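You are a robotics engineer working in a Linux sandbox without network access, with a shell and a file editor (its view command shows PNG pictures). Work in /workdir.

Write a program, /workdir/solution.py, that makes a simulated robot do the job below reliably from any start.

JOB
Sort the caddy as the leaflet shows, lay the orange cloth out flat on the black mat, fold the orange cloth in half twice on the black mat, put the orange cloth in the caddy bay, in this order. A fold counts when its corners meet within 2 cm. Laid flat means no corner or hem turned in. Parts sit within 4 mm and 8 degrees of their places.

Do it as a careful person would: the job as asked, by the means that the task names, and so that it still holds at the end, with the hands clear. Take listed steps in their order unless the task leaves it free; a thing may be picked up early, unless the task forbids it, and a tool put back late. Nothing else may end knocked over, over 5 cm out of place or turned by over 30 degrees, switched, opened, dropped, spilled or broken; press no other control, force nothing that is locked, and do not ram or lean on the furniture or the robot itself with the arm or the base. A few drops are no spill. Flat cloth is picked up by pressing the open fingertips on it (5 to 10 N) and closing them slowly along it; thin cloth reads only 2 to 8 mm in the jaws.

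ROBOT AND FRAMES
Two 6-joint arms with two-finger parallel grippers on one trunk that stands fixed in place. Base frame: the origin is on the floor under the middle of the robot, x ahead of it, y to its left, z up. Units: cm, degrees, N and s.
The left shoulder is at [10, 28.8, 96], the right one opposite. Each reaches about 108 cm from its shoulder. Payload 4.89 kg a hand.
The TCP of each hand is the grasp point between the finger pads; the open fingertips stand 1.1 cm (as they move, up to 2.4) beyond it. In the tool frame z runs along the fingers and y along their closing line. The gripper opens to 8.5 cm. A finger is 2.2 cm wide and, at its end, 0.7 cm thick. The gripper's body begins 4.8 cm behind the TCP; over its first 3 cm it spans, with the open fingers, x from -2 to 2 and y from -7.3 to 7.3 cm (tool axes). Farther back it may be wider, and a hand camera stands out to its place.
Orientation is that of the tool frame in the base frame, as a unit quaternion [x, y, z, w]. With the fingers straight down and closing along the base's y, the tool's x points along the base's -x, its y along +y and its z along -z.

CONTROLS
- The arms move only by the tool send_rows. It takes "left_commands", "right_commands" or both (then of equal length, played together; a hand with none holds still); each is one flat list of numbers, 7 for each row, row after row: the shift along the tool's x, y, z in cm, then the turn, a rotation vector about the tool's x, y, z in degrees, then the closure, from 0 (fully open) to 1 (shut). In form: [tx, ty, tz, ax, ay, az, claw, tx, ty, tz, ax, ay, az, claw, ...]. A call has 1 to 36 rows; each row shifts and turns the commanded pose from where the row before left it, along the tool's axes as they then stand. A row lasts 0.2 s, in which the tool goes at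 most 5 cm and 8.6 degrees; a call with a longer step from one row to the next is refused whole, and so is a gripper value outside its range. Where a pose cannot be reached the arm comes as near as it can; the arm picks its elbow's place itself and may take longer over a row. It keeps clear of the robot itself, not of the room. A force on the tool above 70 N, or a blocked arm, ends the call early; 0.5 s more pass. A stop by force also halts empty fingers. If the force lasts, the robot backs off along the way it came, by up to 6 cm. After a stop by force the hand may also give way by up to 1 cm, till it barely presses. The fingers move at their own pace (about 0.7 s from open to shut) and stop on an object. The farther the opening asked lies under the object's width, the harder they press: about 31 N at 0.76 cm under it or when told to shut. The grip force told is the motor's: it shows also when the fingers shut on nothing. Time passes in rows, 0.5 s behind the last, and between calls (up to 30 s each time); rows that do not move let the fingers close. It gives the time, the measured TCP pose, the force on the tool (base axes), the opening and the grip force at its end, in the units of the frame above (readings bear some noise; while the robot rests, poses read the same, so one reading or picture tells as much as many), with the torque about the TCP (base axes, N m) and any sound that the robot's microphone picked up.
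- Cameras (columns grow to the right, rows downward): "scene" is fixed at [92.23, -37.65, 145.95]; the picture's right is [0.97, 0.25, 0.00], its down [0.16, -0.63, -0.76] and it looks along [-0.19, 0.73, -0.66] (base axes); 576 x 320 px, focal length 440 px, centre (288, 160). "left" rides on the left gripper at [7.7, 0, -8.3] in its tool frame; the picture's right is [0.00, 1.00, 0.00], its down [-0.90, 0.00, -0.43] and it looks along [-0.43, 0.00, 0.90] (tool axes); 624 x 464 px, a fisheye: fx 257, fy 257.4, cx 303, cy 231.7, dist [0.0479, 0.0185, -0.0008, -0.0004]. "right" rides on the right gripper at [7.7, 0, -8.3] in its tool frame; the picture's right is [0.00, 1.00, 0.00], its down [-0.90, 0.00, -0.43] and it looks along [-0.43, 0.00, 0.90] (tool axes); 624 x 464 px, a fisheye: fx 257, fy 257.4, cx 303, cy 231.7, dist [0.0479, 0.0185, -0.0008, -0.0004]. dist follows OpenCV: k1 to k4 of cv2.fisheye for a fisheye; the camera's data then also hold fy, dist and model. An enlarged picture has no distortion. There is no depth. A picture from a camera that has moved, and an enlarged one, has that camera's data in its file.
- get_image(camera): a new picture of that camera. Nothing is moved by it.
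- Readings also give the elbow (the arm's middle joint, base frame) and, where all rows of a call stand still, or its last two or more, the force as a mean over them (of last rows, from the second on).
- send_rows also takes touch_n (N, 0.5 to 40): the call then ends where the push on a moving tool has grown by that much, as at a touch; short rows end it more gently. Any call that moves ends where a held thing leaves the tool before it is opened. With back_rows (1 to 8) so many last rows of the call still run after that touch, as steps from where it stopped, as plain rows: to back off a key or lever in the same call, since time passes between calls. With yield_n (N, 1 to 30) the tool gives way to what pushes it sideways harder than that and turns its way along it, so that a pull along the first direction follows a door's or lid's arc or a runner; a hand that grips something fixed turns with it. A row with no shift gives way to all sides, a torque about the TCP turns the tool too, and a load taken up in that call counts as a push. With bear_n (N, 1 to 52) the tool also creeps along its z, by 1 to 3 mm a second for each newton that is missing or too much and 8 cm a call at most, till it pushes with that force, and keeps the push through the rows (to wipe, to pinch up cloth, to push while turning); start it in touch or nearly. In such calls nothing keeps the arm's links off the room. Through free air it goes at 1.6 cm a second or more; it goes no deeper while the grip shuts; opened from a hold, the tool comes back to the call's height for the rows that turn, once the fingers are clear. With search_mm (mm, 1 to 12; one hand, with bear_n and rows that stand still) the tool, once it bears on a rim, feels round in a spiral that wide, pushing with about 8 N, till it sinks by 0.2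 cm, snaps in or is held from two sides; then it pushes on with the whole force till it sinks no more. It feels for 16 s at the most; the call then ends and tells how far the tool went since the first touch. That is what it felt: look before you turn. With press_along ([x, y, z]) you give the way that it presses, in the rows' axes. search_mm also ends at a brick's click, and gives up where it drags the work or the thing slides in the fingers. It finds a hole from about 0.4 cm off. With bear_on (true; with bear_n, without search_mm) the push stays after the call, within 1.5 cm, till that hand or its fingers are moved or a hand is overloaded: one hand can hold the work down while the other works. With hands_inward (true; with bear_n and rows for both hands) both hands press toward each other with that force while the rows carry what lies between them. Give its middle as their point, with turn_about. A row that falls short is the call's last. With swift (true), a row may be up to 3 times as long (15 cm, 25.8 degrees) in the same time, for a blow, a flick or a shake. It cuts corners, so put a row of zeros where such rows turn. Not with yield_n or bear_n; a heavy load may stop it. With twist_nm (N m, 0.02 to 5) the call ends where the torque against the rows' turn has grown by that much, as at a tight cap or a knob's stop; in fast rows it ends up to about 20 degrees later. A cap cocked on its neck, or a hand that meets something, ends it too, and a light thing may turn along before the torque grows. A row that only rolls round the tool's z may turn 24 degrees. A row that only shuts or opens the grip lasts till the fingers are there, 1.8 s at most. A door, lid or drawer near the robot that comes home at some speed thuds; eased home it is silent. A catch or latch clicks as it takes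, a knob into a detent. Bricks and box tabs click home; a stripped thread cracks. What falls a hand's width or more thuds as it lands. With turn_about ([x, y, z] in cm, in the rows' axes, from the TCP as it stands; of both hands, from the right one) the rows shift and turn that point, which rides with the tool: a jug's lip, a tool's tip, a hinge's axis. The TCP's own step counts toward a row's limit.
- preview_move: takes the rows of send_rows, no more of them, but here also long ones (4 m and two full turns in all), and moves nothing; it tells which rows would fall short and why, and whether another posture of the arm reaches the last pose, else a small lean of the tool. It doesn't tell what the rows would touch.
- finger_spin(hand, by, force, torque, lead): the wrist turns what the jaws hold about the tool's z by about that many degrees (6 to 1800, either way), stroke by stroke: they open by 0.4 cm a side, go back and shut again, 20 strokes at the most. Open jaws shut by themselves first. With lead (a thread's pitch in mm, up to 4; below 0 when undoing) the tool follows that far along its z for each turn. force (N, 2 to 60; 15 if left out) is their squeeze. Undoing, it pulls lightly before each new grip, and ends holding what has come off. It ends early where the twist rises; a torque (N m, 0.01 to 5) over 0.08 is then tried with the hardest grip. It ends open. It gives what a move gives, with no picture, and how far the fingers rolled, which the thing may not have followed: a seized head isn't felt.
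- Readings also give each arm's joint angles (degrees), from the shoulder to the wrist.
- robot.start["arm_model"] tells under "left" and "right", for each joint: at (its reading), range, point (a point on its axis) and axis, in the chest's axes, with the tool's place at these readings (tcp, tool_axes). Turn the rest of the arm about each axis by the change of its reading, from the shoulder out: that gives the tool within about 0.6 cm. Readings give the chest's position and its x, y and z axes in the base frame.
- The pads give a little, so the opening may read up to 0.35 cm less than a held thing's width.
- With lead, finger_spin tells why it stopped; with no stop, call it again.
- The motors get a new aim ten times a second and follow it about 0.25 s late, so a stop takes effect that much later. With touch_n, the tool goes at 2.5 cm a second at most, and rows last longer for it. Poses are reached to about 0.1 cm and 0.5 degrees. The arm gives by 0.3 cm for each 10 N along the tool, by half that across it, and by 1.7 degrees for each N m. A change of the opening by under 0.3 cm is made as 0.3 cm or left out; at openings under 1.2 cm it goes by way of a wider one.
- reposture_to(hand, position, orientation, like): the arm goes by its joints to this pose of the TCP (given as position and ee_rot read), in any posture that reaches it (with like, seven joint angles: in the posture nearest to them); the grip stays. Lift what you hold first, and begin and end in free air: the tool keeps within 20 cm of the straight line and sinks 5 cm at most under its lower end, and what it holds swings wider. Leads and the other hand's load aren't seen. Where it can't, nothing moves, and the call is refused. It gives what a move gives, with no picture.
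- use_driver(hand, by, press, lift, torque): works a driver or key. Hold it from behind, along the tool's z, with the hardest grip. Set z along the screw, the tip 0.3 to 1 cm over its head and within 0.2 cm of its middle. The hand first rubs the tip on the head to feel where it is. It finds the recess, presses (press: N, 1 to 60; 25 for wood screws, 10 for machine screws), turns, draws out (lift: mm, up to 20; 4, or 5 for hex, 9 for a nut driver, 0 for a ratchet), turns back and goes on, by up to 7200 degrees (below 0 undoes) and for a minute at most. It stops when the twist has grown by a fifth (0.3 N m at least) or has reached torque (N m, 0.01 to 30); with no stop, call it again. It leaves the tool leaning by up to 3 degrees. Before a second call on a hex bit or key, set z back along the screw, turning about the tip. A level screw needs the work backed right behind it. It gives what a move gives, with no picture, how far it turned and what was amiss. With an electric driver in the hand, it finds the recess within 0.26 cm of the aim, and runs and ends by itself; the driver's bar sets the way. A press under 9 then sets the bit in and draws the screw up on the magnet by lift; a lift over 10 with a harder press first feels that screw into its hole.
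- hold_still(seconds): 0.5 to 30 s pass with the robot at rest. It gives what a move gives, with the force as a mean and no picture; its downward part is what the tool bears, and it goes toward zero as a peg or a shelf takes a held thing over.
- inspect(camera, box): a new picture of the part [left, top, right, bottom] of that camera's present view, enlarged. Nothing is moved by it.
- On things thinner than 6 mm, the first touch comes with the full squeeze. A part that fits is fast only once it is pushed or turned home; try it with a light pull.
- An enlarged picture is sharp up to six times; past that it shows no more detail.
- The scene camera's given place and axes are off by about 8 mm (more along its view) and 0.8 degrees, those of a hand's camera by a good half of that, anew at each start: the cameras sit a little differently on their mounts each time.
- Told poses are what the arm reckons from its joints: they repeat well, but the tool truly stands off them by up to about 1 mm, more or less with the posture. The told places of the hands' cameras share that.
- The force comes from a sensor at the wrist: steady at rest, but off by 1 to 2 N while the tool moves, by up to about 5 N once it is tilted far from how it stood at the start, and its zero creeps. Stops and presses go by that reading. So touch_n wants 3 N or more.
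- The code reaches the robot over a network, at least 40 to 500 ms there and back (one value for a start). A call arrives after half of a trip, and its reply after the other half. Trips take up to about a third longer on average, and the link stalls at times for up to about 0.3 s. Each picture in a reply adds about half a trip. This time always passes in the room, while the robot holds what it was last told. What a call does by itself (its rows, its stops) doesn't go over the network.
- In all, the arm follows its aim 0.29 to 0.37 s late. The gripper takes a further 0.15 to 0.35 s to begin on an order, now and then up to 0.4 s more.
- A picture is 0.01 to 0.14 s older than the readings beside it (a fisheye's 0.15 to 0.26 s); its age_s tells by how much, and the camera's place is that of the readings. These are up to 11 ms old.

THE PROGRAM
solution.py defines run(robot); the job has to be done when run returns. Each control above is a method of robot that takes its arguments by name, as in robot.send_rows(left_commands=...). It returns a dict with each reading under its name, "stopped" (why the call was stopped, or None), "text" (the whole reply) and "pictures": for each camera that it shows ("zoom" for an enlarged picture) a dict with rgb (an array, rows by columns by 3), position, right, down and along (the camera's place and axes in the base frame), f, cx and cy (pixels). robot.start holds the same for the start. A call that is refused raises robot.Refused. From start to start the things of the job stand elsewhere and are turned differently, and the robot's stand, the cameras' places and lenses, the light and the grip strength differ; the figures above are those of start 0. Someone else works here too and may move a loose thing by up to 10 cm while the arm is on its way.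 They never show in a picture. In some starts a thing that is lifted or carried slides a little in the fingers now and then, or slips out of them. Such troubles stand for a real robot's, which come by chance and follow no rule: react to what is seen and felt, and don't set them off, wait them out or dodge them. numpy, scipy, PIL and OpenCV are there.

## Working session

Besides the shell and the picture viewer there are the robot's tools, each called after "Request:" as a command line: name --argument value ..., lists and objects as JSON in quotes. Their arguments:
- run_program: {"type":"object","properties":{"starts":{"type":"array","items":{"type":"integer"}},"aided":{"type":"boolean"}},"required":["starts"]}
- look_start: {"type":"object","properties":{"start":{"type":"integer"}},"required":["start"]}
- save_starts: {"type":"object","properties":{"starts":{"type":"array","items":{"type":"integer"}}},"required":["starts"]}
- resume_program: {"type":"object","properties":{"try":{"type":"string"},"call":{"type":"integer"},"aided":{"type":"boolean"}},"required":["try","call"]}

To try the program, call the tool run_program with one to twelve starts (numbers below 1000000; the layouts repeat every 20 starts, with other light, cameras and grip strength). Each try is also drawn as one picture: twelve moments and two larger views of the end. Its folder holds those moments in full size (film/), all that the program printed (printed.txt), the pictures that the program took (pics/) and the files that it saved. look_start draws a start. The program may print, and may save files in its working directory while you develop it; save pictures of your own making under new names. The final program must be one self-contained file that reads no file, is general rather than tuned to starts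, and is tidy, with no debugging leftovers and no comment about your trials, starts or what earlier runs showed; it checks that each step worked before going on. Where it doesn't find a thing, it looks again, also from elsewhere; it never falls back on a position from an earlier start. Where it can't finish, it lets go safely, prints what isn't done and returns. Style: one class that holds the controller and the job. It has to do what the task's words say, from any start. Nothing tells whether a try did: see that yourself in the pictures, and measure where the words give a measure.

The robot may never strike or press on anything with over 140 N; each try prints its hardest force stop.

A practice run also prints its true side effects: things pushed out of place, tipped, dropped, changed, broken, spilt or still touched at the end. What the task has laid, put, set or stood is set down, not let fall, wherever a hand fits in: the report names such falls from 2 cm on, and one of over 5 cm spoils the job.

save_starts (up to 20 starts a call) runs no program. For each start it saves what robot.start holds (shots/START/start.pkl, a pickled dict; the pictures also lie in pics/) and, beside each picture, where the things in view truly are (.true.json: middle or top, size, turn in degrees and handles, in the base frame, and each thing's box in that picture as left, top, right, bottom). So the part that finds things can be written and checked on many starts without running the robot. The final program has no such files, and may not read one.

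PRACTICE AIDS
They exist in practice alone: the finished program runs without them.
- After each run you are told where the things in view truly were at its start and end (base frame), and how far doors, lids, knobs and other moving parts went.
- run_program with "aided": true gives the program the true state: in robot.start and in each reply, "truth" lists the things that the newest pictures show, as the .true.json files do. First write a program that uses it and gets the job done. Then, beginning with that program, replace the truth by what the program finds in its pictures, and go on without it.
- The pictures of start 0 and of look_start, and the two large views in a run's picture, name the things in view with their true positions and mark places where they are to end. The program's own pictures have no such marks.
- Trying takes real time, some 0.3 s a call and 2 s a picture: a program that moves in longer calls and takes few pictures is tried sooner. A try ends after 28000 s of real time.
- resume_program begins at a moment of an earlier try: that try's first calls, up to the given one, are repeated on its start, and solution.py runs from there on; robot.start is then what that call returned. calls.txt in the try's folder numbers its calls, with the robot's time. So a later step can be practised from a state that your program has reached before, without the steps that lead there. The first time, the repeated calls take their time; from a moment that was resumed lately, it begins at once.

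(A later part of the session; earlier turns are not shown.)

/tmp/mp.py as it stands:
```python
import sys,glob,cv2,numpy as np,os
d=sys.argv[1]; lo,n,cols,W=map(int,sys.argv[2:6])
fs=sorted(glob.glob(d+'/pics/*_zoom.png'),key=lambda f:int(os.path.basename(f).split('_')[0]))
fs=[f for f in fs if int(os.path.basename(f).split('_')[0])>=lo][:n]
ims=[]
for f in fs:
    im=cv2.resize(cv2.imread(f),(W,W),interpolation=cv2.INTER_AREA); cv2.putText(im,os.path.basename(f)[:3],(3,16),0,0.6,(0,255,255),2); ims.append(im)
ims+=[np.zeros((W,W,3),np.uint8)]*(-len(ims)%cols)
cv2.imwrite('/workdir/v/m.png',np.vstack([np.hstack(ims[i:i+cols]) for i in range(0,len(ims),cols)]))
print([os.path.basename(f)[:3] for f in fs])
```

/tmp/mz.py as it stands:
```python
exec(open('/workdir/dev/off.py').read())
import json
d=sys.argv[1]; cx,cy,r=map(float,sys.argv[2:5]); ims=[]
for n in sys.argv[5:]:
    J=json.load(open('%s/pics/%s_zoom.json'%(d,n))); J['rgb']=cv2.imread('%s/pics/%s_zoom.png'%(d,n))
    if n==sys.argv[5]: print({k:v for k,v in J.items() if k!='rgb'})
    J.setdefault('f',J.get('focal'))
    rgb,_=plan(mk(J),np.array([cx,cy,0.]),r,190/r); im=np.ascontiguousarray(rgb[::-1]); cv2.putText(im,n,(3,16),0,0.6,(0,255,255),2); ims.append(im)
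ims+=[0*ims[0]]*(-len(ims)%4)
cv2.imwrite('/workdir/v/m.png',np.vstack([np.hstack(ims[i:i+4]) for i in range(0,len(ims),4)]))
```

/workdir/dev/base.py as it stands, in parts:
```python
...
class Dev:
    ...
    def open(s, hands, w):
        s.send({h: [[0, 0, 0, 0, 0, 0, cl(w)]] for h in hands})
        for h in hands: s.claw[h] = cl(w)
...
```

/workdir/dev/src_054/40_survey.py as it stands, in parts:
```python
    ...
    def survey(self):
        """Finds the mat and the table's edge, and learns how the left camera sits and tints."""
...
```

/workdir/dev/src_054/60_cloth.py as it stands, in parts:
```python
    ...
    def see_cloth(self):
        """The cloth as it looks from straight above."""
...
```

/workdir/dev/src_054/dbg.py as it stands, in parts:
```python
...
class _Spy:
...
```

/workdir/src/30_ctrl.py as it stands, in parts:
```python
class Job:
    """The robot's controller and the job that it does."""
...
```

```bash
cd /workdir && cat src/00_head.py src/30_ctrl.py; cat src/dbg.py; cat mk.sh; cat /tmp/run1.py /tmp/run3.py /tmp/mkv.py
```

```text
"""Sorts the care-kit caddy, then lays out, folds and stows the orange cloth.

Once the black mat is found, all places are in the mat's frame: the origin in the middle
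of its top, x to the right along the table's edge, y away from the robot, z up. Lengths
are in cm and angles in degrees.
"""
import itertools
from collections import namedtuple
from functools import partial

import cv2
import numpy as np
from scipy import ndimage, optimize
from scipy.spatial.transform import Rotation

X, Y, Z = np.eye(3)
HANDS = ('left', 'right')
FULL_OPENING = 8.53
STEPS = ('sort the caddy', 'lay the cloth flat', 'fold the cloth twice', 'put the cloth in the bay')

MAT_SIZE = (33.0, 35.0)
BAY_SIZE = (18.8, 18.8)
BAY_FLOOR = 0.5
CADDY_TOP = 2.4
BLOCK_LENGTH = 12.0
HOLE_DEPTH = 2.0
HOLE_PLAY = 0.2
CADDY_WALL = 0.7
TABLE_TOP = -0.2
CLOTH_SIDE = 27.7

# From above, a toppled part's colour runs longer than this. It is stood up again at a free place on the mat.
LYING_LENGTH = 3.8
RIGHTING = np.array([9, -10, 0])
# A corner of the cloth is pressed this far inside its tip, and the cloth trails this far behind.
PRESS_INSET = 1.8
TRAIL = 24.0
# Where the pressed spots go: a long sweep onto the mat, the far ends of the room for smoothing,
# and their places when the cloth lies square on the mat with its near hem in the right arm's reach.
SWEEP = np.array([[14, 11, 0], [-2, 11, 0], [-11, 7, 0], [-14, -2, 0], [-12.6, -13.6, 0]])
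STATIONS = np.array([[-15.3, -16.3, 0], [14, -16.3, 0], [14, 17, 0], [-15.3, 17, 0]])
SQUARE = np.array([[-12.6, -13.8, 0], [12.6, -13.8, 0], [12.6, 11.4, 0], [-12.6, 11.4, 0]])
# Trailing corners are kept to the right of this, lest they catch on the neighbouring mat.
ROOM_LEFT = -16.2

View = namedtuple('View', 'rgb origin axes focal centre dist')
Cloth = namedtuple('Cloth', 'edge middle area corners')
Box = namedtuple('Box', 'middle along width length bulge')
Corner = namedtuple('Corner', 'place inward flaw')
# size: (diameter,) or (length, width); rim: the height at which that outline shows from above;
# lid: from above it shows only a dull lid, and the colour given is the lid's.
Part = namedtuple('Part', 'name size height rim hue saturation brightness lid', defaults=[False])

# In the leaflet's order. The leaflet gives each part the hole of its own shape.
PARTS = (
    Part('yellow bottle', (2.7,), 7.8, 5.5, (36, 62), (0.68, 1.0), 70),
    Part('blue bottle', (3.2,), 8.8, 6.3, (205, 240), (0.42, 1.0), 50),
    Part('white bottle', (1.9,), 5.8, 3.8, (0, 360), (0.0, 0.24), 125),
    Part('green bottle', (2.3,), 6.8, 4.5, (95, 150), (0.42, 1.0), 45),
    Part('red pot', (3.8,), 3.6, 3.5, (0, 360), (0.0, 0.26), 20, lid=True),
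    Part('pink eraser', (3.0, 1.5), 4.0, 3.8, (320, 358), (0.2, 0.55), 110),
    Part('purple eraser', (3.6, 1.8), 4.0, 3.8, (255, 300), (0.35, 1.0), 55),
)


class Job:
    """The robot's controller and the job that it does."""

    def __init__(self, robot):
        self.robot = robot
        self.state = robot.start
        self.arms = robot.start['arm_model']
        self.origin, self.axes = np.zeros(3), np.eye(3)
        self.asked = {hand: self.opening(hand) for hand in HANDS}
        self.mount_error = np.zeros(6)
        self.gains = np.ones(3)
        position, axes = self.pose()
        eye = self.to_view(robot.start['pictures']['left'])
        self.eye = eye._replace(origin=(eye.origin - position) @ axes, axes=axes.T @ eye.axes)
        self.table_edge = None
        self.bay = None
        self.bay_yaw = None
        self.rough_holes = {}
        self.holes = {}
        self.places = {}
        self.cloth_place = None
        self.open_end = Y
        self.steps_done = 0

    # ------------------------------------------------------------ readings

    def local(self, point):
        return (np.asarray(point, float) - self.origin) @ self.axes

    def pose(self, hand='left'):
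        axes = Rotation.from_quat(self.state[hand + '_ee_rot']).as_matrix()
        return self.local(self.state[hand + '_position']), self.axes.T @ axes

    def opening(self, hand='left'):
        return self.state[hand + '_opening']

    def joints(self, hand, position, axes):
        """Joint angles that reach a pose with the elbow still bent, or None."""
        arm = self.arms[hand]
        used = np.linalg.norm(arm['axis'], axis=1) > 0.5
        rest, limits, points, pivots = (np.array(arm[key])[used] for key in ('at', 'range', 'point', 'axis'))
        chest = np.array(self.state['chest axes']) @ self.axes
        position, axes = chest @ (position - self.local(self.state['chest position'])), chest @ axes
        angles = rest.copy()
        for _ in range(40):
            turns = Rotation.from_rotvec(unit(pivots) * (angles - rest)[:, None], degrees=True).as_matrix()
            turn, shift, lines = np.eye(3), np.zeros(3), []
            for step, point, pivot in zip(turns, points, pivots):
                lines.append((turn @ point + shift, turn @ pivot))
                turn, shift = turn @ step, shift + turn @ (point - step @ point)
            tcp = turn @ arm['tcp'] + shift
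            twist = Rotation.from_matrix(axes @ np.array(arm['tool_axes']) @ turn.T).as_rotvec()
            miss = np.r_[position - tcp, 20 * twist]
            if np.linalg.norm(miss) < 0.05:
                angles[-1] = wrap(angles[-1])
                free = np.minimum(angles - limits[:, 0], limits[:, 1] - angles)
                return angles if free.min() > 5 and free[2] > 14 else None
            anchors, ways = np.moveaxis(lines, 1, 0)
            jacobian = np.vstack([np.cross(ways, tcp - anchors).T, 20 * ways.T])
            change = np.degrees(jacobian.T @ np.linalg.solve(jacobian @ jacobian.T + np.eye(6), miss))
            angles += change * min(1, 20 / np.abs(change).max())
        return None

    def can_follow(self, *poses):
        """Whether the left arm reaches all the poses without its wrist having to unwind between them."""
        postures = [self.joints('left', *pose) for pose in poses]
        return all(angles is not None for angles in postures) and np.ptp(postures, axis=0)[-1] < 150

    # ------------------------------------------------------------ motion

    def send(self, rows, **options):
        """Plays rows {hand: [(shift, turn, opening)]}; False if they were stopped."""
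        for first in range(0, max(map(len, rows.values())), 36):
            commands = {
                hand + '_commands': [
                    float(number) for shift, turn, opening in listed[first:first + 36]
                    for number in (*shift, *turn, np.clip(1 - opening / FULL_OPENING, 0, 1))]
                for hand, listed in rows.items()}
            self.state = self.robot.send_rows(**commands, **options)
            if self.state['stopped']:
                return False
        return True

    def move_hands(self, ways, step=4.0, turn=7.5, **options):
        """Takes hands together through ways {hand: [(position, axes[, opening])]} of one length."""
        poses = {hand: self.pose(hand) for hand in ways}
        rows = {hand: [] for hand in ways}
        for goals in zip(*ways.values()):
            legs = [(goal[0] - poses[hand][0],
                     Rotation.from_matrix(poses[hand][1].T @ goal[1]).as_rotvec(degrees=True))
                    for hand, goal in zip(ways, goals)]
            count = 1 + int(max(max(np.linalg.norm(shift) / step, np.linalg.norm(twist) / turn)
                                for shift, twist in legs))
            for hand, goal, (shift, twist) in zip(ways, goals, legs):
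                if len(goal) > 2:
                    self.asked[hand] = goal[2]
                axes = poses[hand][1]
                for _ in range(count):
                    rows[hand].append((shift @ axes / count, twist / count, self.asked[hand]))
                    axes = axes @ Rotation.from_rotvec(twist / count, degrees=True).as_matrix()
                poses[hand] = goal[:2]
        return self.send(rows, **options)

    def move(self, *way, hand='left', **options):
        return self.move_hands({hand: way}, **options)

    def shift(self, by, hands=('left',), **options):
        return self.move_hands({hand: [(self.pose(hand)[0] + by, self.pose(hand)[1])] for hand in hands},
                               **options)

    def grip(self, *openings, hands=('left',), **options):
        """Steps the fingers through the openings while the arms stand still."""
        self.asked.update(dict.fromkeys(hands, openings[-1]))
        return self.send({hand: [(0 * Z, 0 * Z, opening) for opening in openings] for hand in hands},
                         **options)

    def touch_down(self, depth, hand='left', force=3.0):
        """Lowers a hand by depth at most; True if it met something."""
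        return not self.shift(-depth * Z, [hand], step=0.3, touch_n=force)

    def set_down(self, hand='left'):
        """Lowers what the shut fingers hold, if anything, till it rests."""
        if self.asked[hand] == 0:
            self.grip(0, hands=[hand])
            if self.opening(hand) > 0.12:
                self.touch_down(self.pose(hand)[0][2] - 2, hand)

    def back_off(self, hand='left'):
        """Draws a hand back along its fingers and lifts it."""
        position, axes = self.pose(hand)
        position = position - 5 * axes[:, 2]
        self.move((position, axes), (position + 10 * Z, axes), hand=hand, step=1.5)

    def miss(self, position, hand='left'):
        return np.linalg.norm(self.pose(hand)[0] - position)

    def travel(self, position, axes, opening=None, hand='left', height=13.0):
        """Goes to a pose by way of a safe height, rolling the wrist the way round that is free."""
        angles = self.joints(hand, position, axes)
        if angles is None:
            raise RuntimeError('a place is out of reach')
        upward = Z - Y / 4 * (hand == 'right')
        opening = self.asked[hand] if opening is None else opening
        for _ in range(3):
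            here, held = self.pose(hand)
            start, end = (point + max(0, height - point[2]) * upward for point in (here, position))
            way = [(start, held)] if start[2] > here[2] + 0.5 else []
            roll = angles[-1] - self.state[hand + '_joint angles'][-1]
            if abs(roll) > 120:
                sense = np.dot(self.arms[hand]['axis'][-1], self.arms[hand]['tool_axes'][2])
                way.append(((start + end) / 2, held @ spin(sense * roll / 2), opening))
            self.move(*way, (end, axes, opening), (position, axes), hand=hand)
            if 0.8 <= self.miss(position, hand) < 3:
                self.move((position, axes), hand=hand, step=1.5)
            if self.miss(position, hand) < 0.8:
                return
            log('travel missed', position, self.pose(hand)[0], self.state['text'])
        raise RuntimeError('an arm did not reach its place')

    def park(self):
        """Takes the right hand back beside the trunk, clear of the left arm."""
        axes = self.axes.T @ attitude(20)
        self.travel(self.local([48, -22, 100]), axes, hand='right', height=self.local([0, 0, 90])[2])

    # ------------------------------------------------------------ cameras

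    def to_view(self, picture, error=np.zeros(6)):
        axes = Rotation.from_matrix(np.column_stack([picture[key] for key in ('right', 'down', 'along')]))
        view = View(picture['rgb'], self.local(picture['position']), self.axes.T @ axes.as_matrix(),
                    np.array([picture['f'], picture.get('fy', picture['f'])]),
                    np.array([picture['cx'], picture['cy']]),
                    picture['dist'] if picture.get('model') == 'fisheye' else None)
        return remount(view, error)

    def look(self, point, radius):
        """An enlarged view from the left camera of the level square round point."""
        position, axes = self.pose()
        whole = self.eye._replace(origin=position + axes @ self.eye.origin, axes=axes @ self.eye.axes)
        pixels = project(whole, point + outline((2 * radius, 2 * radius))[0])
        limit = np.array(whole.rgb.shape[1::-1])
        low = np.clip(pixels.min(0), 0, limit - 40)
        high = np.clip(pixels.max(0), low + 40, limit)
        picture = self.robot.inspect(camera='left', box=[int(v) for v in (*low, *high)])['pictures']['zoom']
        view = self.to_view(picture, self.mount_error)
        return view._replace(rgb=np.clip(view.rgb * self.gains, 0, 255).astype(np.uint8))

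    def look_down(self, point, height, radius, yaw=180.0, pitch=-26):
        """Puts the left camera at a height straight over point and looks at it."""
        for pitch, back in ((pitch, 0), (-18, 0), (-26, 0), (-33, 0), (-33, 3), (-33, 6), (-33, 10)):
            axes = attitude(yaw, pitch)
            position = level(point) + height * Z - axes @ remount(self.eye, self.mount_error).origin - back * X
            if self.joints('left', position, axes) is not None:
                break
        self.travel(position, axes, FULL_OPENING)
        self.grip(FULL_OPENING)
        return self.look(point, radius)


import pickle as _pk, time as _tm, traceback as _tb
_LOG = open('log.txt', 'w')
def log(*a):
    _LOG.write(' '.join(str(np.round(x, 2).tolist()) if isinstance(x, (np.ndarray, np.floating, float)) else str(x) for x in a) + '\n'); _LOG.flush()


class _Spy:
    def __init__(s, r):
        s._r = r; s.start = r.start; s.n = 0; s.calls = 0; s.truth = None; s.job = None; s.Refused = r.Refused
    def __getattr__(s, name):
        f = getattr(s._r, name)
        def call(**k):
            r = f(**k); s.calls += 1
            if name in ('inspect', 'get_image'):
                s.truth = r.get('truth'); s.n += 1
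                p = r['pictures']['zoom' if name == 'inspect' else k['camera']]
                j = s.job
                _pk.dump(dict(pic=p, truth=s.truth, cam=k['camera'], frame=(j.origin, j.axes), err=j.mount_error, gains=j.gains,
                              state={a: b for a, b in j.state.items() if a not in ('pictures', 'arm_model')}), open('p%03d.pkl' % s.n, 'wb'))
                log('  #%d pic p%03d' % (s.calls, s.n), k['camera'])
            elif r.get('stopped') and 'as much as was asked' not in r['stopped']:
                log('  #%d STOP' % s.calls, r['stopped'][:70])
            return r
        return call


def truth(j, names=None):
    T = j.robot.truth
    for t in (T.get('things', []) if isinstance(T, dict) else T or []):
        if 'tilt' in t and (names is None or t['name'].split()[0] in names):
            log('     true', t['name'].split()[0], j.local(t['centre']), t['yaw'], t['tilt'])
        if t['name'] == 'orange cloth' and names and 'cloth' in names:
            log('     true cloth', j.local(t['own_corners']).round(1), t['lies_open'], round(t['top_z'] - 74.2, 1))


VAR = {}


def restore(robot, d, p):
    spy = _Spy(robot); spy.start = _pk.load(open('/workdir/shots/%d/start.pkl' % (int(d.split('start')[1]) % 20), 'rb'))
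    j = Job(spy); spy.job = j; D = _pk.load(open('/workdir/runs/%s/%s.pkl' % (d, p), 'rb'))
    j.origin, j.axes = D['frame']; j.mount_error = D['err']; j.gains = D['gains']
    j.state = robot.start if 'left_position' in robot.start else D['state']
    j.asked = {hand: j.opening(hand) for hand in HANDS}
    j.table_edge = -20.0; j.bay = np.array([28, -6, 2.4]); j.bay_yaw = 0.0
    return j


def scene(j, point, radius):
    pixels = project(j.to_view(j.robot.start['pictures']['scene']), point + outline((2 * radius, 2 * radius))[0])
    low = np.clip(pixels.min(0), 0, [536, 280]); high = np.clip(pixels.max(0), low + 40, [576, 320])
    j.robot.inspect(camera='scene', box=[int(v) for v in (*low, *high)])
cat /workdir/src/[0-9]*.py /workdir/src/dbg.py $1 > /workdir/solution.py; python3 -m py_compile /workdir/solution.py; date


def run(robot):
    spy = _Spy(robot); j = Job(spy); spy.job = j
    try:
        j.run()
    except Exception:
        log(_tb.format_exc()[-600:])


def run(robot):
    n = %s.get(round(robot.start['left_position'][0], 1), 0)
    VAR.update(tries=12)
    spy = _Spy(robot); j = Job(spy); spy.job = j
    try:
        j.survey(); j.find_bay()
        cloth = j.see_cloth()
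        if n %% 2:
            stretch = j.stretch; sh = globals()['shear']; globals()['shear'] = lambda s: 0
            cloth, square = j.lay_flat(cloth); globals()['shear'] = sh
            for k in (2, 0):
                log('pull', k); j.drag(square[k], STATIONS[[k]]); cloth = j.see_cloth(); square = find_square(cloth)
                if not square: break
        cloth, square = j.lay_flat(cloth)
        j.fold_once(cloth, square)
        j.fold_again(j.see_cloth())
        log('state', 2, *fit_box(j.see_cloth()))
        log('DONE')
    except Exception:
        log(_tb.format_exc()[-400:])
import pickle,sys,glob
m={round(pickle.load(open('/workdir/shots/%d/start.pkl'%i,'rb'))['left_position'][0],1):i for i in range(20)}
assert len(m)>=18, m
open('/tmp/run.py','w').write(open(sys.argv[1]).read()%(m,))
print(len(m))
```

```bash
cd /workdir && ls runs/054_start54/pics | grep png | tr '\n' ' '; echo; cat runs/054_start54/printed.txt; python3 /tmp/mp.py runs/054_start54 245 16 4 380
```

```text
000_left.png 000_right.png 000_scene.png 002_scene.png 006_zoom.png 010_zoom.png 014_zoom.png 017_zoom.png 021_zoom.png 025_zoom.png 029_zoom.png 032_zoom.png 036_zoom.png 040_zoom.png 044_zoom.png 047_zoom.png 069_zoom.png 072_zoom.png 076_zoom.png 079_zoom.png 100_zoom.png 104_zoom.png 107_zoom.png 111_zoom.png 134_zoom.png 137_zoom.png 141_zoom.png 144_zoom.png 163_zoom.png 167_zoom.png 170_zoom.png 173_zoom.png 192_zoom.png 195_zoom.png 198_zoom.png 202_zoom.png 220_zoom.png 224_zoom.png 227_zoom.png 230_zoom.png 251_zoom.png 255_zoom.png 258_zoom.png 261_zoom.png 264_zoom.png 267_zoom.png 270_zoom.png 273_zoom.png 277_zoom.png 285_zoom.png 295_zoom.png 304_zoom.png 313_zoom.png 321_zoom.png 330_zoom.png 339_zoom.png 361_zoom.png 369_zoom.png 378_zoom.png 386_zoom.png 395_zoom.png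 403_zoom.png 406_zoom.png 415_zoom.png 436_zoom.png 445_zoom.png 453_zoom.png 462_zoom.png 470_zoom.png 491_zoom.png 500_zoom.png 508_zoom.png 516_zoom.png 525_zoom.png 546_zoom.png 554_zoom.png 563_zoom.png 571_zoom.png 579_zoom.png 600_zoom.png 608_zoom.png 617_zoom.png 625_zoom.png 633_zoom.png 654_zoom.png 662_zoom.png 671_zoom.png 679_zoom.png 687_zoom.png 708_zoom.png 
Stopped: the cloth would not lie flat. Not done: lay the cloth flat, fold the cloth twice, put the cloth in the bay.
['251', '255', '258', '261', '264', '267', '270', '273', '277', '285', '295', '304', '313', '321', '330', '339']
```

View /workdir/v/m.png

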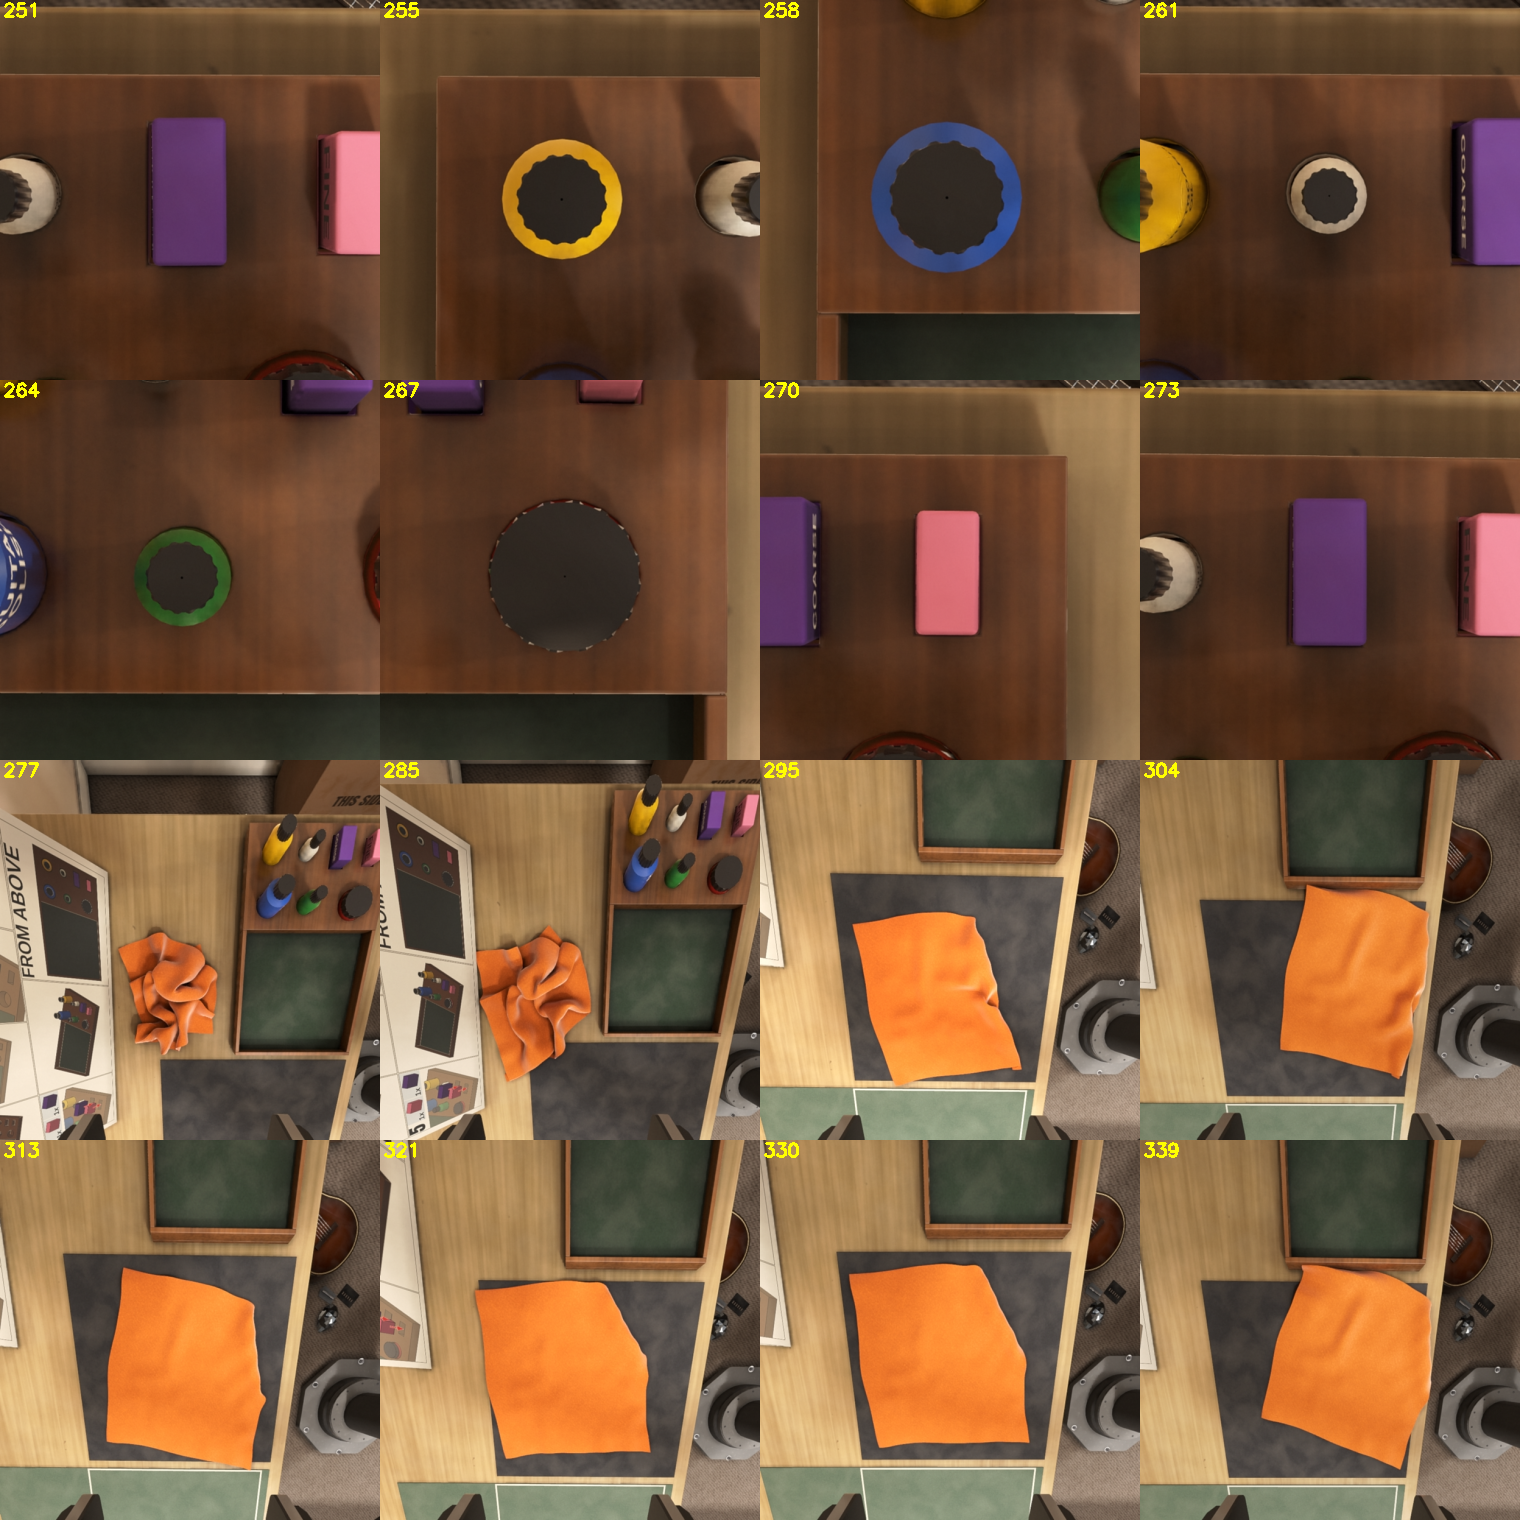

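```bash
cd /workdir && python3 /tmp/mp.py runs/054_start54 361 12 4 380; cp v/m.png v/m1.png; python3 /tmp/mz.py runs/054_start54 0 0 1 361 >/dev/null 2>&1; sed -n '335,365p' runs/054_start54/calls.txt | cut -c1-200; cat dev/off.py
```

```text
['361', '369', '378', '386', '395', '403', '406', '415', '436', '445', '453', '462']
335 606.3 s send_rows
336 608.9 s send_rows
337 610.4 s send_rows
338 613.0 s send_rows
339 614.0 s send_rows
340 614.1 s inspect
341 619.7 s send_rows
342 621.7 s send_rows
343 623.1 s send_rows
344 625.0 s send_rows
345 626.6 s send_rows
346 631.4 s send_rows
347 632.4 s send_rows
348 632.5 s inspect
349 636.0 s send_rows
350 638.2 s send_rows
351 639.6 s send_rows
352 641.8 s send_rows
353 643.4 s send_rows
354 646.5 s send_rows
355 647.5 s send_rows
356 647.7 s inspect
357 649.6 s send_rows
358 650.5 s send_rows
359 650.7 s inspect
360 653.8 s send_rows
361 656.0 s send_rows
362 657.3 s send_rows
363 658.9 s send_rows
364 660.5 s send_rows
365 663.5 s send_rows
import pickle,time,glob,os,sys
W='/workdir/'
src=''.join(open(f).read() for f in sorted(glob.glob(W+'src/[0-9]*.py')))
exec(compile(src,'src','exec'))
TRUE=(np.array([66.5,44.6,74.2]),spin(-45))
def mk(p,frame=TRUE,err=np.zeros(6)):
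    j=Job.__new__(Job); j.origin,j.axes=frame; return j.to_view(p,err)
def ld(f,frame=None,err=None):
    d=pickle.load(open(f,'rb'))
    if isinstance(d,tuple): return mk(d[0],frame or TRUE,np.zeros(6) if err is None else err)
    return mk(d['pic'],frame or d['frame'],(d['err'] if err is None else err)*(d['cam']=='left'))
def sheet(ims,cols,out=W+'v/m.png'):
    H=max(a.shape[0] for a in ims); Wd=max(a.shape[1] for a in ims)
    ims=[np.pad(a,((0,H-a.shape[0]),(0,Wd-a.shape[1]),(0,0))) for a in ims]
    while len(ims)%cols: ims.append(ims[0]*0)
    cv2.imwrite(out,np.vstack([np.hstack(ims[i:i+cols]) for i in range(0,len(ims),cols)])[:,:,::-1])
np.set_printoptions(precision=2,suppress=True,linewidth=200)
_rc=read_cloth
def read_cloth(v,c): return _rc(v,c,lambda p:(outside(p,np.array([34,-6,0]),0,(32,20))<1))
def draw(v,centre,c,s=7,R=24,txt='',T=None):
    rgb=plan(v,centre,R,s)[0][::-1].copy()
    P=lambda p:(int(round((p[0]-centre[0]+R)*s)),int(round((R-p[1]+centre[1])*s)))
    if c is not None:
        cv2.polylines(rgb,[np.array([P(p) for p in c.edge])],True,(0,255,255),1)
        for k in c.corners:
            cv2.circle(rgb,P(k.place),3,(0,0,255),-1); cv2.putText(rgb,'%.1f'%k.flaw,P(k.place-k.inward*1.5-1.5*X),0,.4,(255,255,0))
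        txt+=' A%.2f'%(c.area/CLOTH_SIDE**2)
    for t in (T.get('things',[]) if isinstance(T,dict) else T or []):
        if t['name']=='orange cloth':
            txt+=' T%.2f'%t['lies_open']
            for q in t['own_corners']: cv2.circle(rgb,P((np.array(q)-TRUE[0])@TRUE[1]),5,(0,255,0),1)
    cv2.putText(rgb,txt,(3,13),0,.42,(255,255,255),2);cv2.putText(rgb,txt,(3,13),0,.42,(0,0,0)); return rgb
```

View /workdir/v/m1.png

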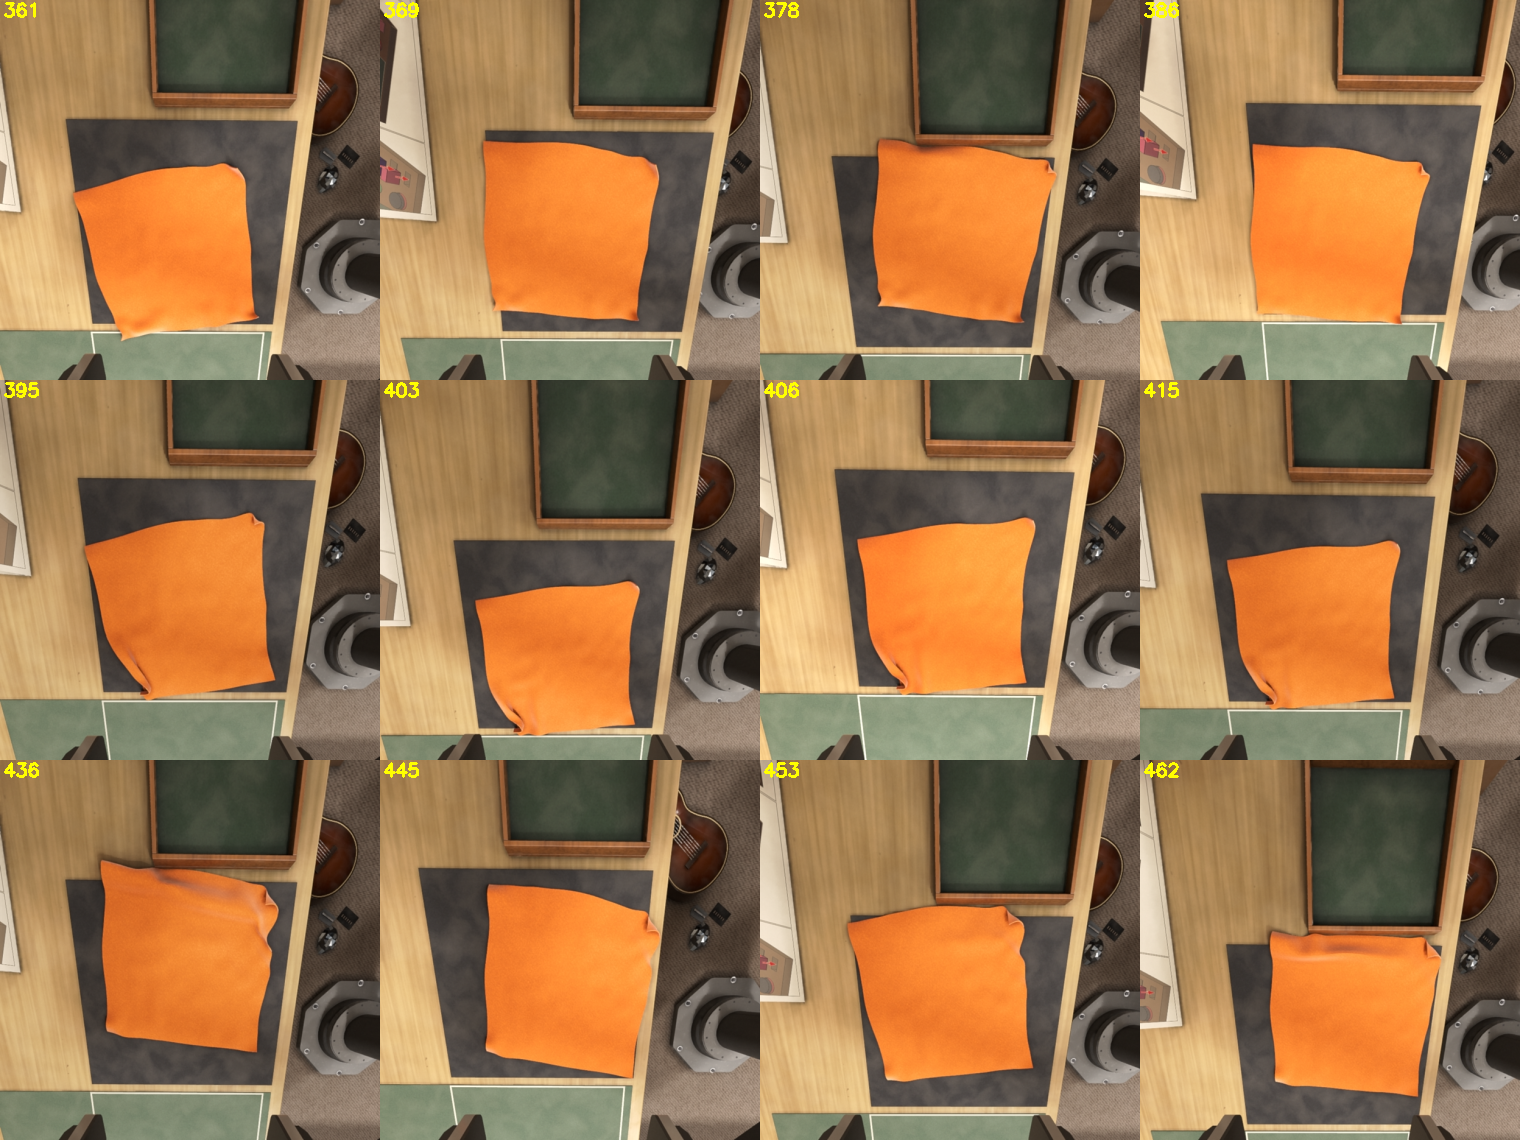

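```bash
cd /workdir && grep -n "def \|^    # ---" src/40_survey.py src/50_sort.py src/10_geom.py | cut -c1-150; sed -n '/def survey/,/^    def [a-z_]*(self/p' src/40_survey.py | head -40; grep -n inspect runs/054_start54/calls.txt | sed -n '48,62p'; cat > /tmp/runS.py <<'E'


def run(robot):
    spy = _Spy(robot); j = Job(spy); spy.job = j
    j.survey()
    j.see_cloth()
    _pk.dump(dict(frame=(j.origin, j.axes), err=j.mount_error, gains=j.gains, edge=j.table_edge, bay=j.bay, yaw=j.bay_yaw), open('frame.pkl', 'wb'))
E
sh mk.sh /tmp/runS.py
```

```text
src/40_survey.py:2:    # ------------------------------------------------------------ survey
src/40_survey.py:4:    def set_frame(self, middle, yaw):
src/40_survey.py:8:    def spot_mat(self):
src/40_survey.py:21:    def survey(self):
src/50_sort.py:2:    # ------------------------------------------------------------ caddy
src/50_sort.py:4:    def find_bay(self):
src/50_sort.py:6:        def is_lined(rgb, places):
src/50_sort.py:9:        def woodiness(yaw):
src/50_sort.py:32:    def view_caddy(self):
src/50_sort.py:42:    def block_middle(self, yaw):
src/50_sort.py:45:    def off_bay(self, points):
src/50_sort.py:48:    def off_caddy(self, points):
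src/50_sort.py:52:    def find_hole(self, part):
src/50_sort.py:56:        def in_block(rgb, places):
src/50_sort.py:73:    # ------------------------------------------------------------ finding the parts
src/50_sort.py:75:    def foot_at(self, point):
src/50_sort.py:85:    def spot_part(self, view, part):
src/50_sort.py:101:    def find_part(self, part, foot):
src/50_sort.py:116:    def find_lying(self, part, foot):
src/50_sort.py:144:    def is_seated(self, part):
src/50_sort.py:156:    # ------------------------------------------------------------ sorting
src/50_sort.py:158:    def clearance(self, points, part):
src/50_sort.py:164:    def plan_grip(self, part, start, goal):
src/50_sort.py:187:    def settle(self, position, axes):
src/50_sort.py:194:    def holds(self, width):
src/50_sort.py:197:    def seat(self, end, axes, width):
src/50_sort.py:216:    def move_part(self, part, start, goal):
src/50_sort.py:247:    def stand_up(self, part, base, axis, width):
src/50_sort.py:279:    def draw_clear(self, top):
src/50_sort.py:288:    def sort_part(self, part, others):
src/10_geom.py:5:def unit(vector):
src/10_geom.py:9:def level(vector):
src/10_geom.py:14:def span(vector):
src/10_geom.py:19:def heading(vector):
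src/10_geom.py:23:def wrap(angle, period=360):
src/10_geom.py:27:def spin(angle):
src/10_geom.py:32:def attitude(yaw, pitch=0.0, roll=0.0):
src/10_geom.py:38:def finger_length(opening):
src/10_geom.py:43:def tcp_over(tip, axes, opening=0.0):
src/10_geom.py:49:def outside(points, middle, yaw, size):
src/10_geom.py:57:def hand_shape(opening):
src/10_geom.py:67:def outline(size, count=96):
src/10_geom.py:81:def bend(view, angle):
src/10_geom.py:88:def project(view, points):
src/10_geom.py:95:def rays(view, pixels):
src/10_geom.py:104:def on_plane(view, pixels, height):
src/10_geom.py:110:def plan(view, centre, reach, scale):
src/10_geom.py:121:def edge_field(rgb, floor):
src/10_geom.py:130:def match_outline(view, centre, size, reach, scale, yaws=(0.0,), allowed=None, floor=0.02):
src/10_geom.py:144:    def turned(yaw):
src/10_geom.py:159:    def misfit(guess):
src/10_geom.py:170:def remount(view, error):
src/10_geom.py:176:def has_colour(rgb, part):
src/10_geom.py:182:def may_stand(part, rgb, places):
src/10_geom.py:190:def largest_patch(mask):
src/10_geom.py:195:def is_black(rgb, places):
src/10_geom.py:201:def trace_edge(view, points, normals, reach):
src/10_geom.py:215:def fit_mat(views):
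src/10_geom.py:220:    def misfit(guess, traces):
    def survey(self):
        """Finds the mat and the table's edge, and learns how the left camera sits and tints."""
        self.park()
        self.spot_mat()
        view = self.look_down(0 * Z, 40, 27, yaw=-80)
        middle, yaw, score = max(
            (match_outline(view, height * Z, MAT_SIZE, 9, 3, (-8, -4, 0, 4, 8), floor=0.05)
             for height in range(-7, 8)), key=lambda fit: fit[2])
        if score < 0.4:
            raise RuntimeError('the black mat was not found')
        self.set_frame(middle, yaw)
        views = []
        for yaw in (-85, 0, 90, 180):
            self.travel(27 * Z, attitude(yaw), FULL_OPENING)
            self.grip(FULL_OPENING)
            views.append(self.look(0 * Z, 20))
        views.append(self.look_down(-8 * Y, 25, 28, yaw=90))
        views.append(self.look_down(8 * X, 40, 32))
        self.mount_error, middle, yaw = fit_mat(views)
        views = [remount(view, self.mount_error) for view in views]
        views = [view._replace(origin=(view.origin - middle) @ spin(yaw), axes=spin(-yaw) @ view.axes)
                 for view in views]
        self.set_frame(middle, yaw)
        tint = np.median([plan(view, 0 * Z, 12, 2)[0].mean((0, 1)) for view in views], axis=0)
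        self.gains = tint.mean() / tint
        line = np.outer(np.linspace(-12, 12, 25), X) - (MAT_SIZE[1] / 2 + 6.5) * Y - 0.2 * Z
        found, clear = trace_edge(views[-2], line, np.tile(Y, (25, 1)), 6)
        if clear.sum() < 10:
            raise RuntimeError("the table's edge was not found")
        self.table_edge = np.median(found[clear, 1])
264:264 439.0 s inspect
272:272 453.6 s inspect
280:280 472.8 s inspect
288:288 490.8 s inspect
296:296 506.5 s inspect
316:316 566.5 s inspect
324:324 585.1 s inspect
332:332 599.8 s inspect
340:340 614.1 s inspect
348:348 632.5 s inspect
356:356 647.7 s inspect
359:359 650.7 s inspect
367:367 664.6 s inspect
387:387 723.6 s inspect
395:395 742.8 s inspect
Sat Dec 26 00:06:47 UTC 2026
```

Request:
save_starts --starts '[54]'

```text
shots/54: start.pkl, pics/000_scene.true.json, pics/000_right.true.json, pics/000_left.true.json
```

Request:
run_program --starts '[54]'

```text
start 54: the program crashed; ended at 41 s after 23 calls; force stops 0; side effects: none; picture: runs/056_start54/film.png
truly, at the start (base frame, cm): blue guitar polish bottle middle [83.8, 27.0, 79.1], turned -45.0 degrees; yellow fretboard oil bottle middle [88.5, 22.3, 78.6], turned -45.0 degrees; green string cleaner bottle middle [77.4, 25.2, 78.1], turned -45.0 degrees; white nut lubricant bottle middle [86.8, 15.9, 77.6], turned -45.0 degrees; red wax pot middle [75.7, 18.9, 76.5], turned -45.0 degrees; purple coarse fret eraser middle [80.4, 14.2, 76.7], turned -45.0 degrees; pink fine fret eraser middle [82.1, 20.6, 76.7], turned -45.0 degrees; orange cloth middle [96.6, 35.7, 75.6], its own corners [[96.6, 45.8, 74.1], [87.1, 35.0, 74.1], [99.2, 26.5, 74.1], [108.1, 36.4, 74.2]], 32% lying open; black mat top [66.5, 44.6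, 74.2], turned -45.0 degrees; caddy bay top [82.1, 20.6, 74.7], turned -45.0 degrees
truly, at the end (base frame, cm): blue guitar polish bottle middle [83.8, 27.0, 79.1], turned -45.0 degrees; yellow fretboard oil bottle middle [88.5, 22.3, 78.6], turned -45.0 degrees; green string cleaner bottle middle [77.4, 25.2, 78.1], turned -45.0 degrees; white nut lubricant bottle middle [86.8, 15.9, 77.6], turned -45.0 degrees; red wax pot middle [75.7, 18.9, 76.5], turned -45.0 degrees; purple coarse fret eraser middle [80.4, 14.2, 76.7], turned -45.0 degrees; pink fine fret eraser middle [82.1, 20.6, 76.7], turned -45.0 degrees; orange cloth middle [96.6, 35.7, 75.6], its own corners [[96.6, 45.8, 74.1], [87.1, 35.0, 74.1], [99.2, 26.5, 74.1], [108.1, 36.4, 74.2]], 32% lying open; black mat top [66.5, 44.6, 74.2], turned -45.0 degrees; caddy bay top [82.1, 20.6, 74.7], turned -45.0 degrees; care kit caddy middle [86.3, 16.3, 75.3], turned -45.0 degrees
  r = _umath_linalg.det(a, signature=signature)
Traceback (most recent call last):
  File "solution.py", line 1432, in run
    j.see_cloth()
    ~~~~~~~~~~~^^
  File "solution.py", line 1010, in see_cloth
    view = self.look_down(point, 42, 25, pitch=-8)
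  File "solution.py", line 635, in look_down
    if self.joints('left', position, axes) is not None:
       ~~~~~~~~~~~^^^^^^^^^^^^^^^^^^^^^^^^
  File "solution.py", line 495, in joints
    twist = Rotation.from_matrix(axes @ np.array(arm['tool_axes']) @ turn.T).as_rotvec()
            ~~~~~~~~~~~~~~~~~~~~^^^^^^^^^^^^^^^^^^^^^^^^^^^^^^^^^^^^^^^^^^^^
  File "scipy/spatial/transform/_rotation.pyx", line 1159, in scipy.spatial.transform._rotation.Rotation.from_matrix
numpy.linalg.LinAlgError: SVD did not converge
```

```bash
cd /workdir && sed -n 1,52p src/50_sort.py; sed -i 's/^    j.see_cloth()/    j.find_bay(); j.view_caddy()/' /tmp/runS.py; sh mk.sh /tmp/runS.py
```

```text
    # ------------------------------------------------------------ caddy

    def find_bay(self):
        """Finds the caddy's bay and which way the block with the holes lies from it."""
        def is_lined(rgb, places):
            return ndimage.uniform_filter((rgb.max(2) < 75) & (rgb[..., 1] > rgb[..., 2]), 30, float) > 0.4

        def woodiness(yaw):
            red, green, _ = cv2.split(plan(view, self.block_middle(yaw), BLOCK_LENGTH / 2, 4)[0] + 1.0)
            return np.mean((red > 1.28 * green) & (red < 1.7 * green))

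        beside = (MAT_SIZE[0] + BAY_SIZE[0]) / 2 * X
        for middle in (beside, beside + 12 * (X - Y), beside + 12 * (X + Y), -beside):
            view = self.look_down(middle, 42, 26)
            middle, yaw, score = match_outline(view, middle + CADDY_TOP * Z, BAY_SIZE, 15, 3,
                                               range(0, 90, 4), is_lined, 0.08)
            if score > 0.4:
                break
        else:
            raise RuntimeError('the caddy was not found')
        view = self.look_down(middle, 40, 24)
        old_bay, old_yaw = self.bay, self.bay_yaw
        self.bay, yaw, _ = match_outline(view, middle, BAY_SIZE, 2, 8, yaw + np.arange(-3, 4), floor=0.05)
        self.bay_yaw = wrap(max(yaw + np.arange(0, 360, 90), key=woodiness))
        for known in (self.rough_holes, self.holes, self.places):
            for part, (place, yaw) in known.items():
                turn = wrap(self.bay_yaw - old_yaw)
                known[part] = self.bay + spin(turn) @ (place - old_bay), yaw + turn
        return view

    def view_caddy(self):
        """A view of the whole caddy, which is sought anew if it is not where it was."""
        if self.bay is not None:
            view = self.look_down(self.bay, 40, 24)
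            middle, _, score = match_outline(view, self.bay, BAY_SIZE, 1, 8, [self.bay_yaw], floor=0.05)
            log('bay again', middle - self.bay, score)
            if score > 0.4 and span(middle - self.bay) < 0.3:
                return view
        return self.find_bay()

    def block_middle(self, yaw):
        return level(self.bay) + spin(yaw) @ X * (BAY_SIZE[0] + BLOCK_LENGTH) / 2 + CADDY_TOP * Z

    def off_bay(self, points):
        return outside(points, self.bay, self.bay_yaw, BAY_SIZE)

    def off_caddy(self, points):
        block = outside(points, self.block_middle(self.bay_yaw), self.bay_yaw, (BLOCK_LENGTH, BAY_SIZE[1]))
        return np.minimum(self.off_bay(points), block) - CADDY_WALL

    def find_hole(self, part):
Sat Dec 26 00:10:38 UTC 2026
```

Request:
run_program --starts '[54]' --aided true

```text
start 54: the program ran to its end; ended at 54 s after 32 calls; force stops 0; side effects: none; picture: runs/057_start54/film.png
truly, at the start (base frame, cm): blue guitar polish bottle middle [83.8, 27.0, 79.1], turned -45.0 degrees; yellow fretboard oil bottle middle [88.5, 22.3, 78.6], turned -45.0 degrees; green string cleaner bottle middle [77.4, 25.2, 78.1], turned -45.0 degrees; white nut lubricant bottle middle [86.8, 15.9, 77.6], turned -45.0 degrees; red wax pot middle [75.7, 18.9, 76.5], turned -45.0 degrees; purple coarse fret eraser middle [80.4, 14.2, 76.7], turned -45.0 degrees; pink fine fret eraser middle [82.1, 20.6, 76.7], turned -45.0 degrees; orange cloth middle [96.6, 35.7, 75.6], its own corners [[96.6, 45.8, 74.1], [87.1, 35.0, 74.1], [99.2, 26.5, 74.1], [108.1, 36.4, 74.2]], 32% lying open; black mat top [66.5, 44.6, 74.2], turned -45.0 degrees; caddy bay top [82.1, 20.6, 74.7], turned -45.0 degrees
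truly, at the end (base frame, cm): blue guitar polish bottle middle [83.8, 27.0, 79.1], turned -45.0 degrees; yellow fretboard oil bottle middle [88.5, 22.3, 78.6], turned -45.0 degrees; green string cleaner bottle middle [77.4, 25.2, 78.1], turned -45.0 degrees; white nut lubricant bottle middle [86.8, 15.9, 77.6], turned -45.0 degrees; red wax pot middle [75.7, 18.9, 76.5], turned -45.0 degrees; purple coarse fret eraser middle [80.4, 14.2, 76.7], turned -45.0 degrees; pink fine fret eraser middle [82.1, 20.6, 76.7], turned -45.0 degrees; orange cloth middle [96.6, 35.7, 75.6], its own corners [[96.6, 45.8, 74.1], [87.1, 35.0, 74.1], [99.2, 26.5, 74.1], [108.1, 36.4, 74.2]], 32% lying open; black mat top [66.5, 44.6, 74.2], turned -45.0 degrees; caddy bay top [82.1, 20.6, 74.7], turned -45.0 degrees; care kit caddy middle [86.3, 16.3, 75.3], turned -45.0 degrees
```

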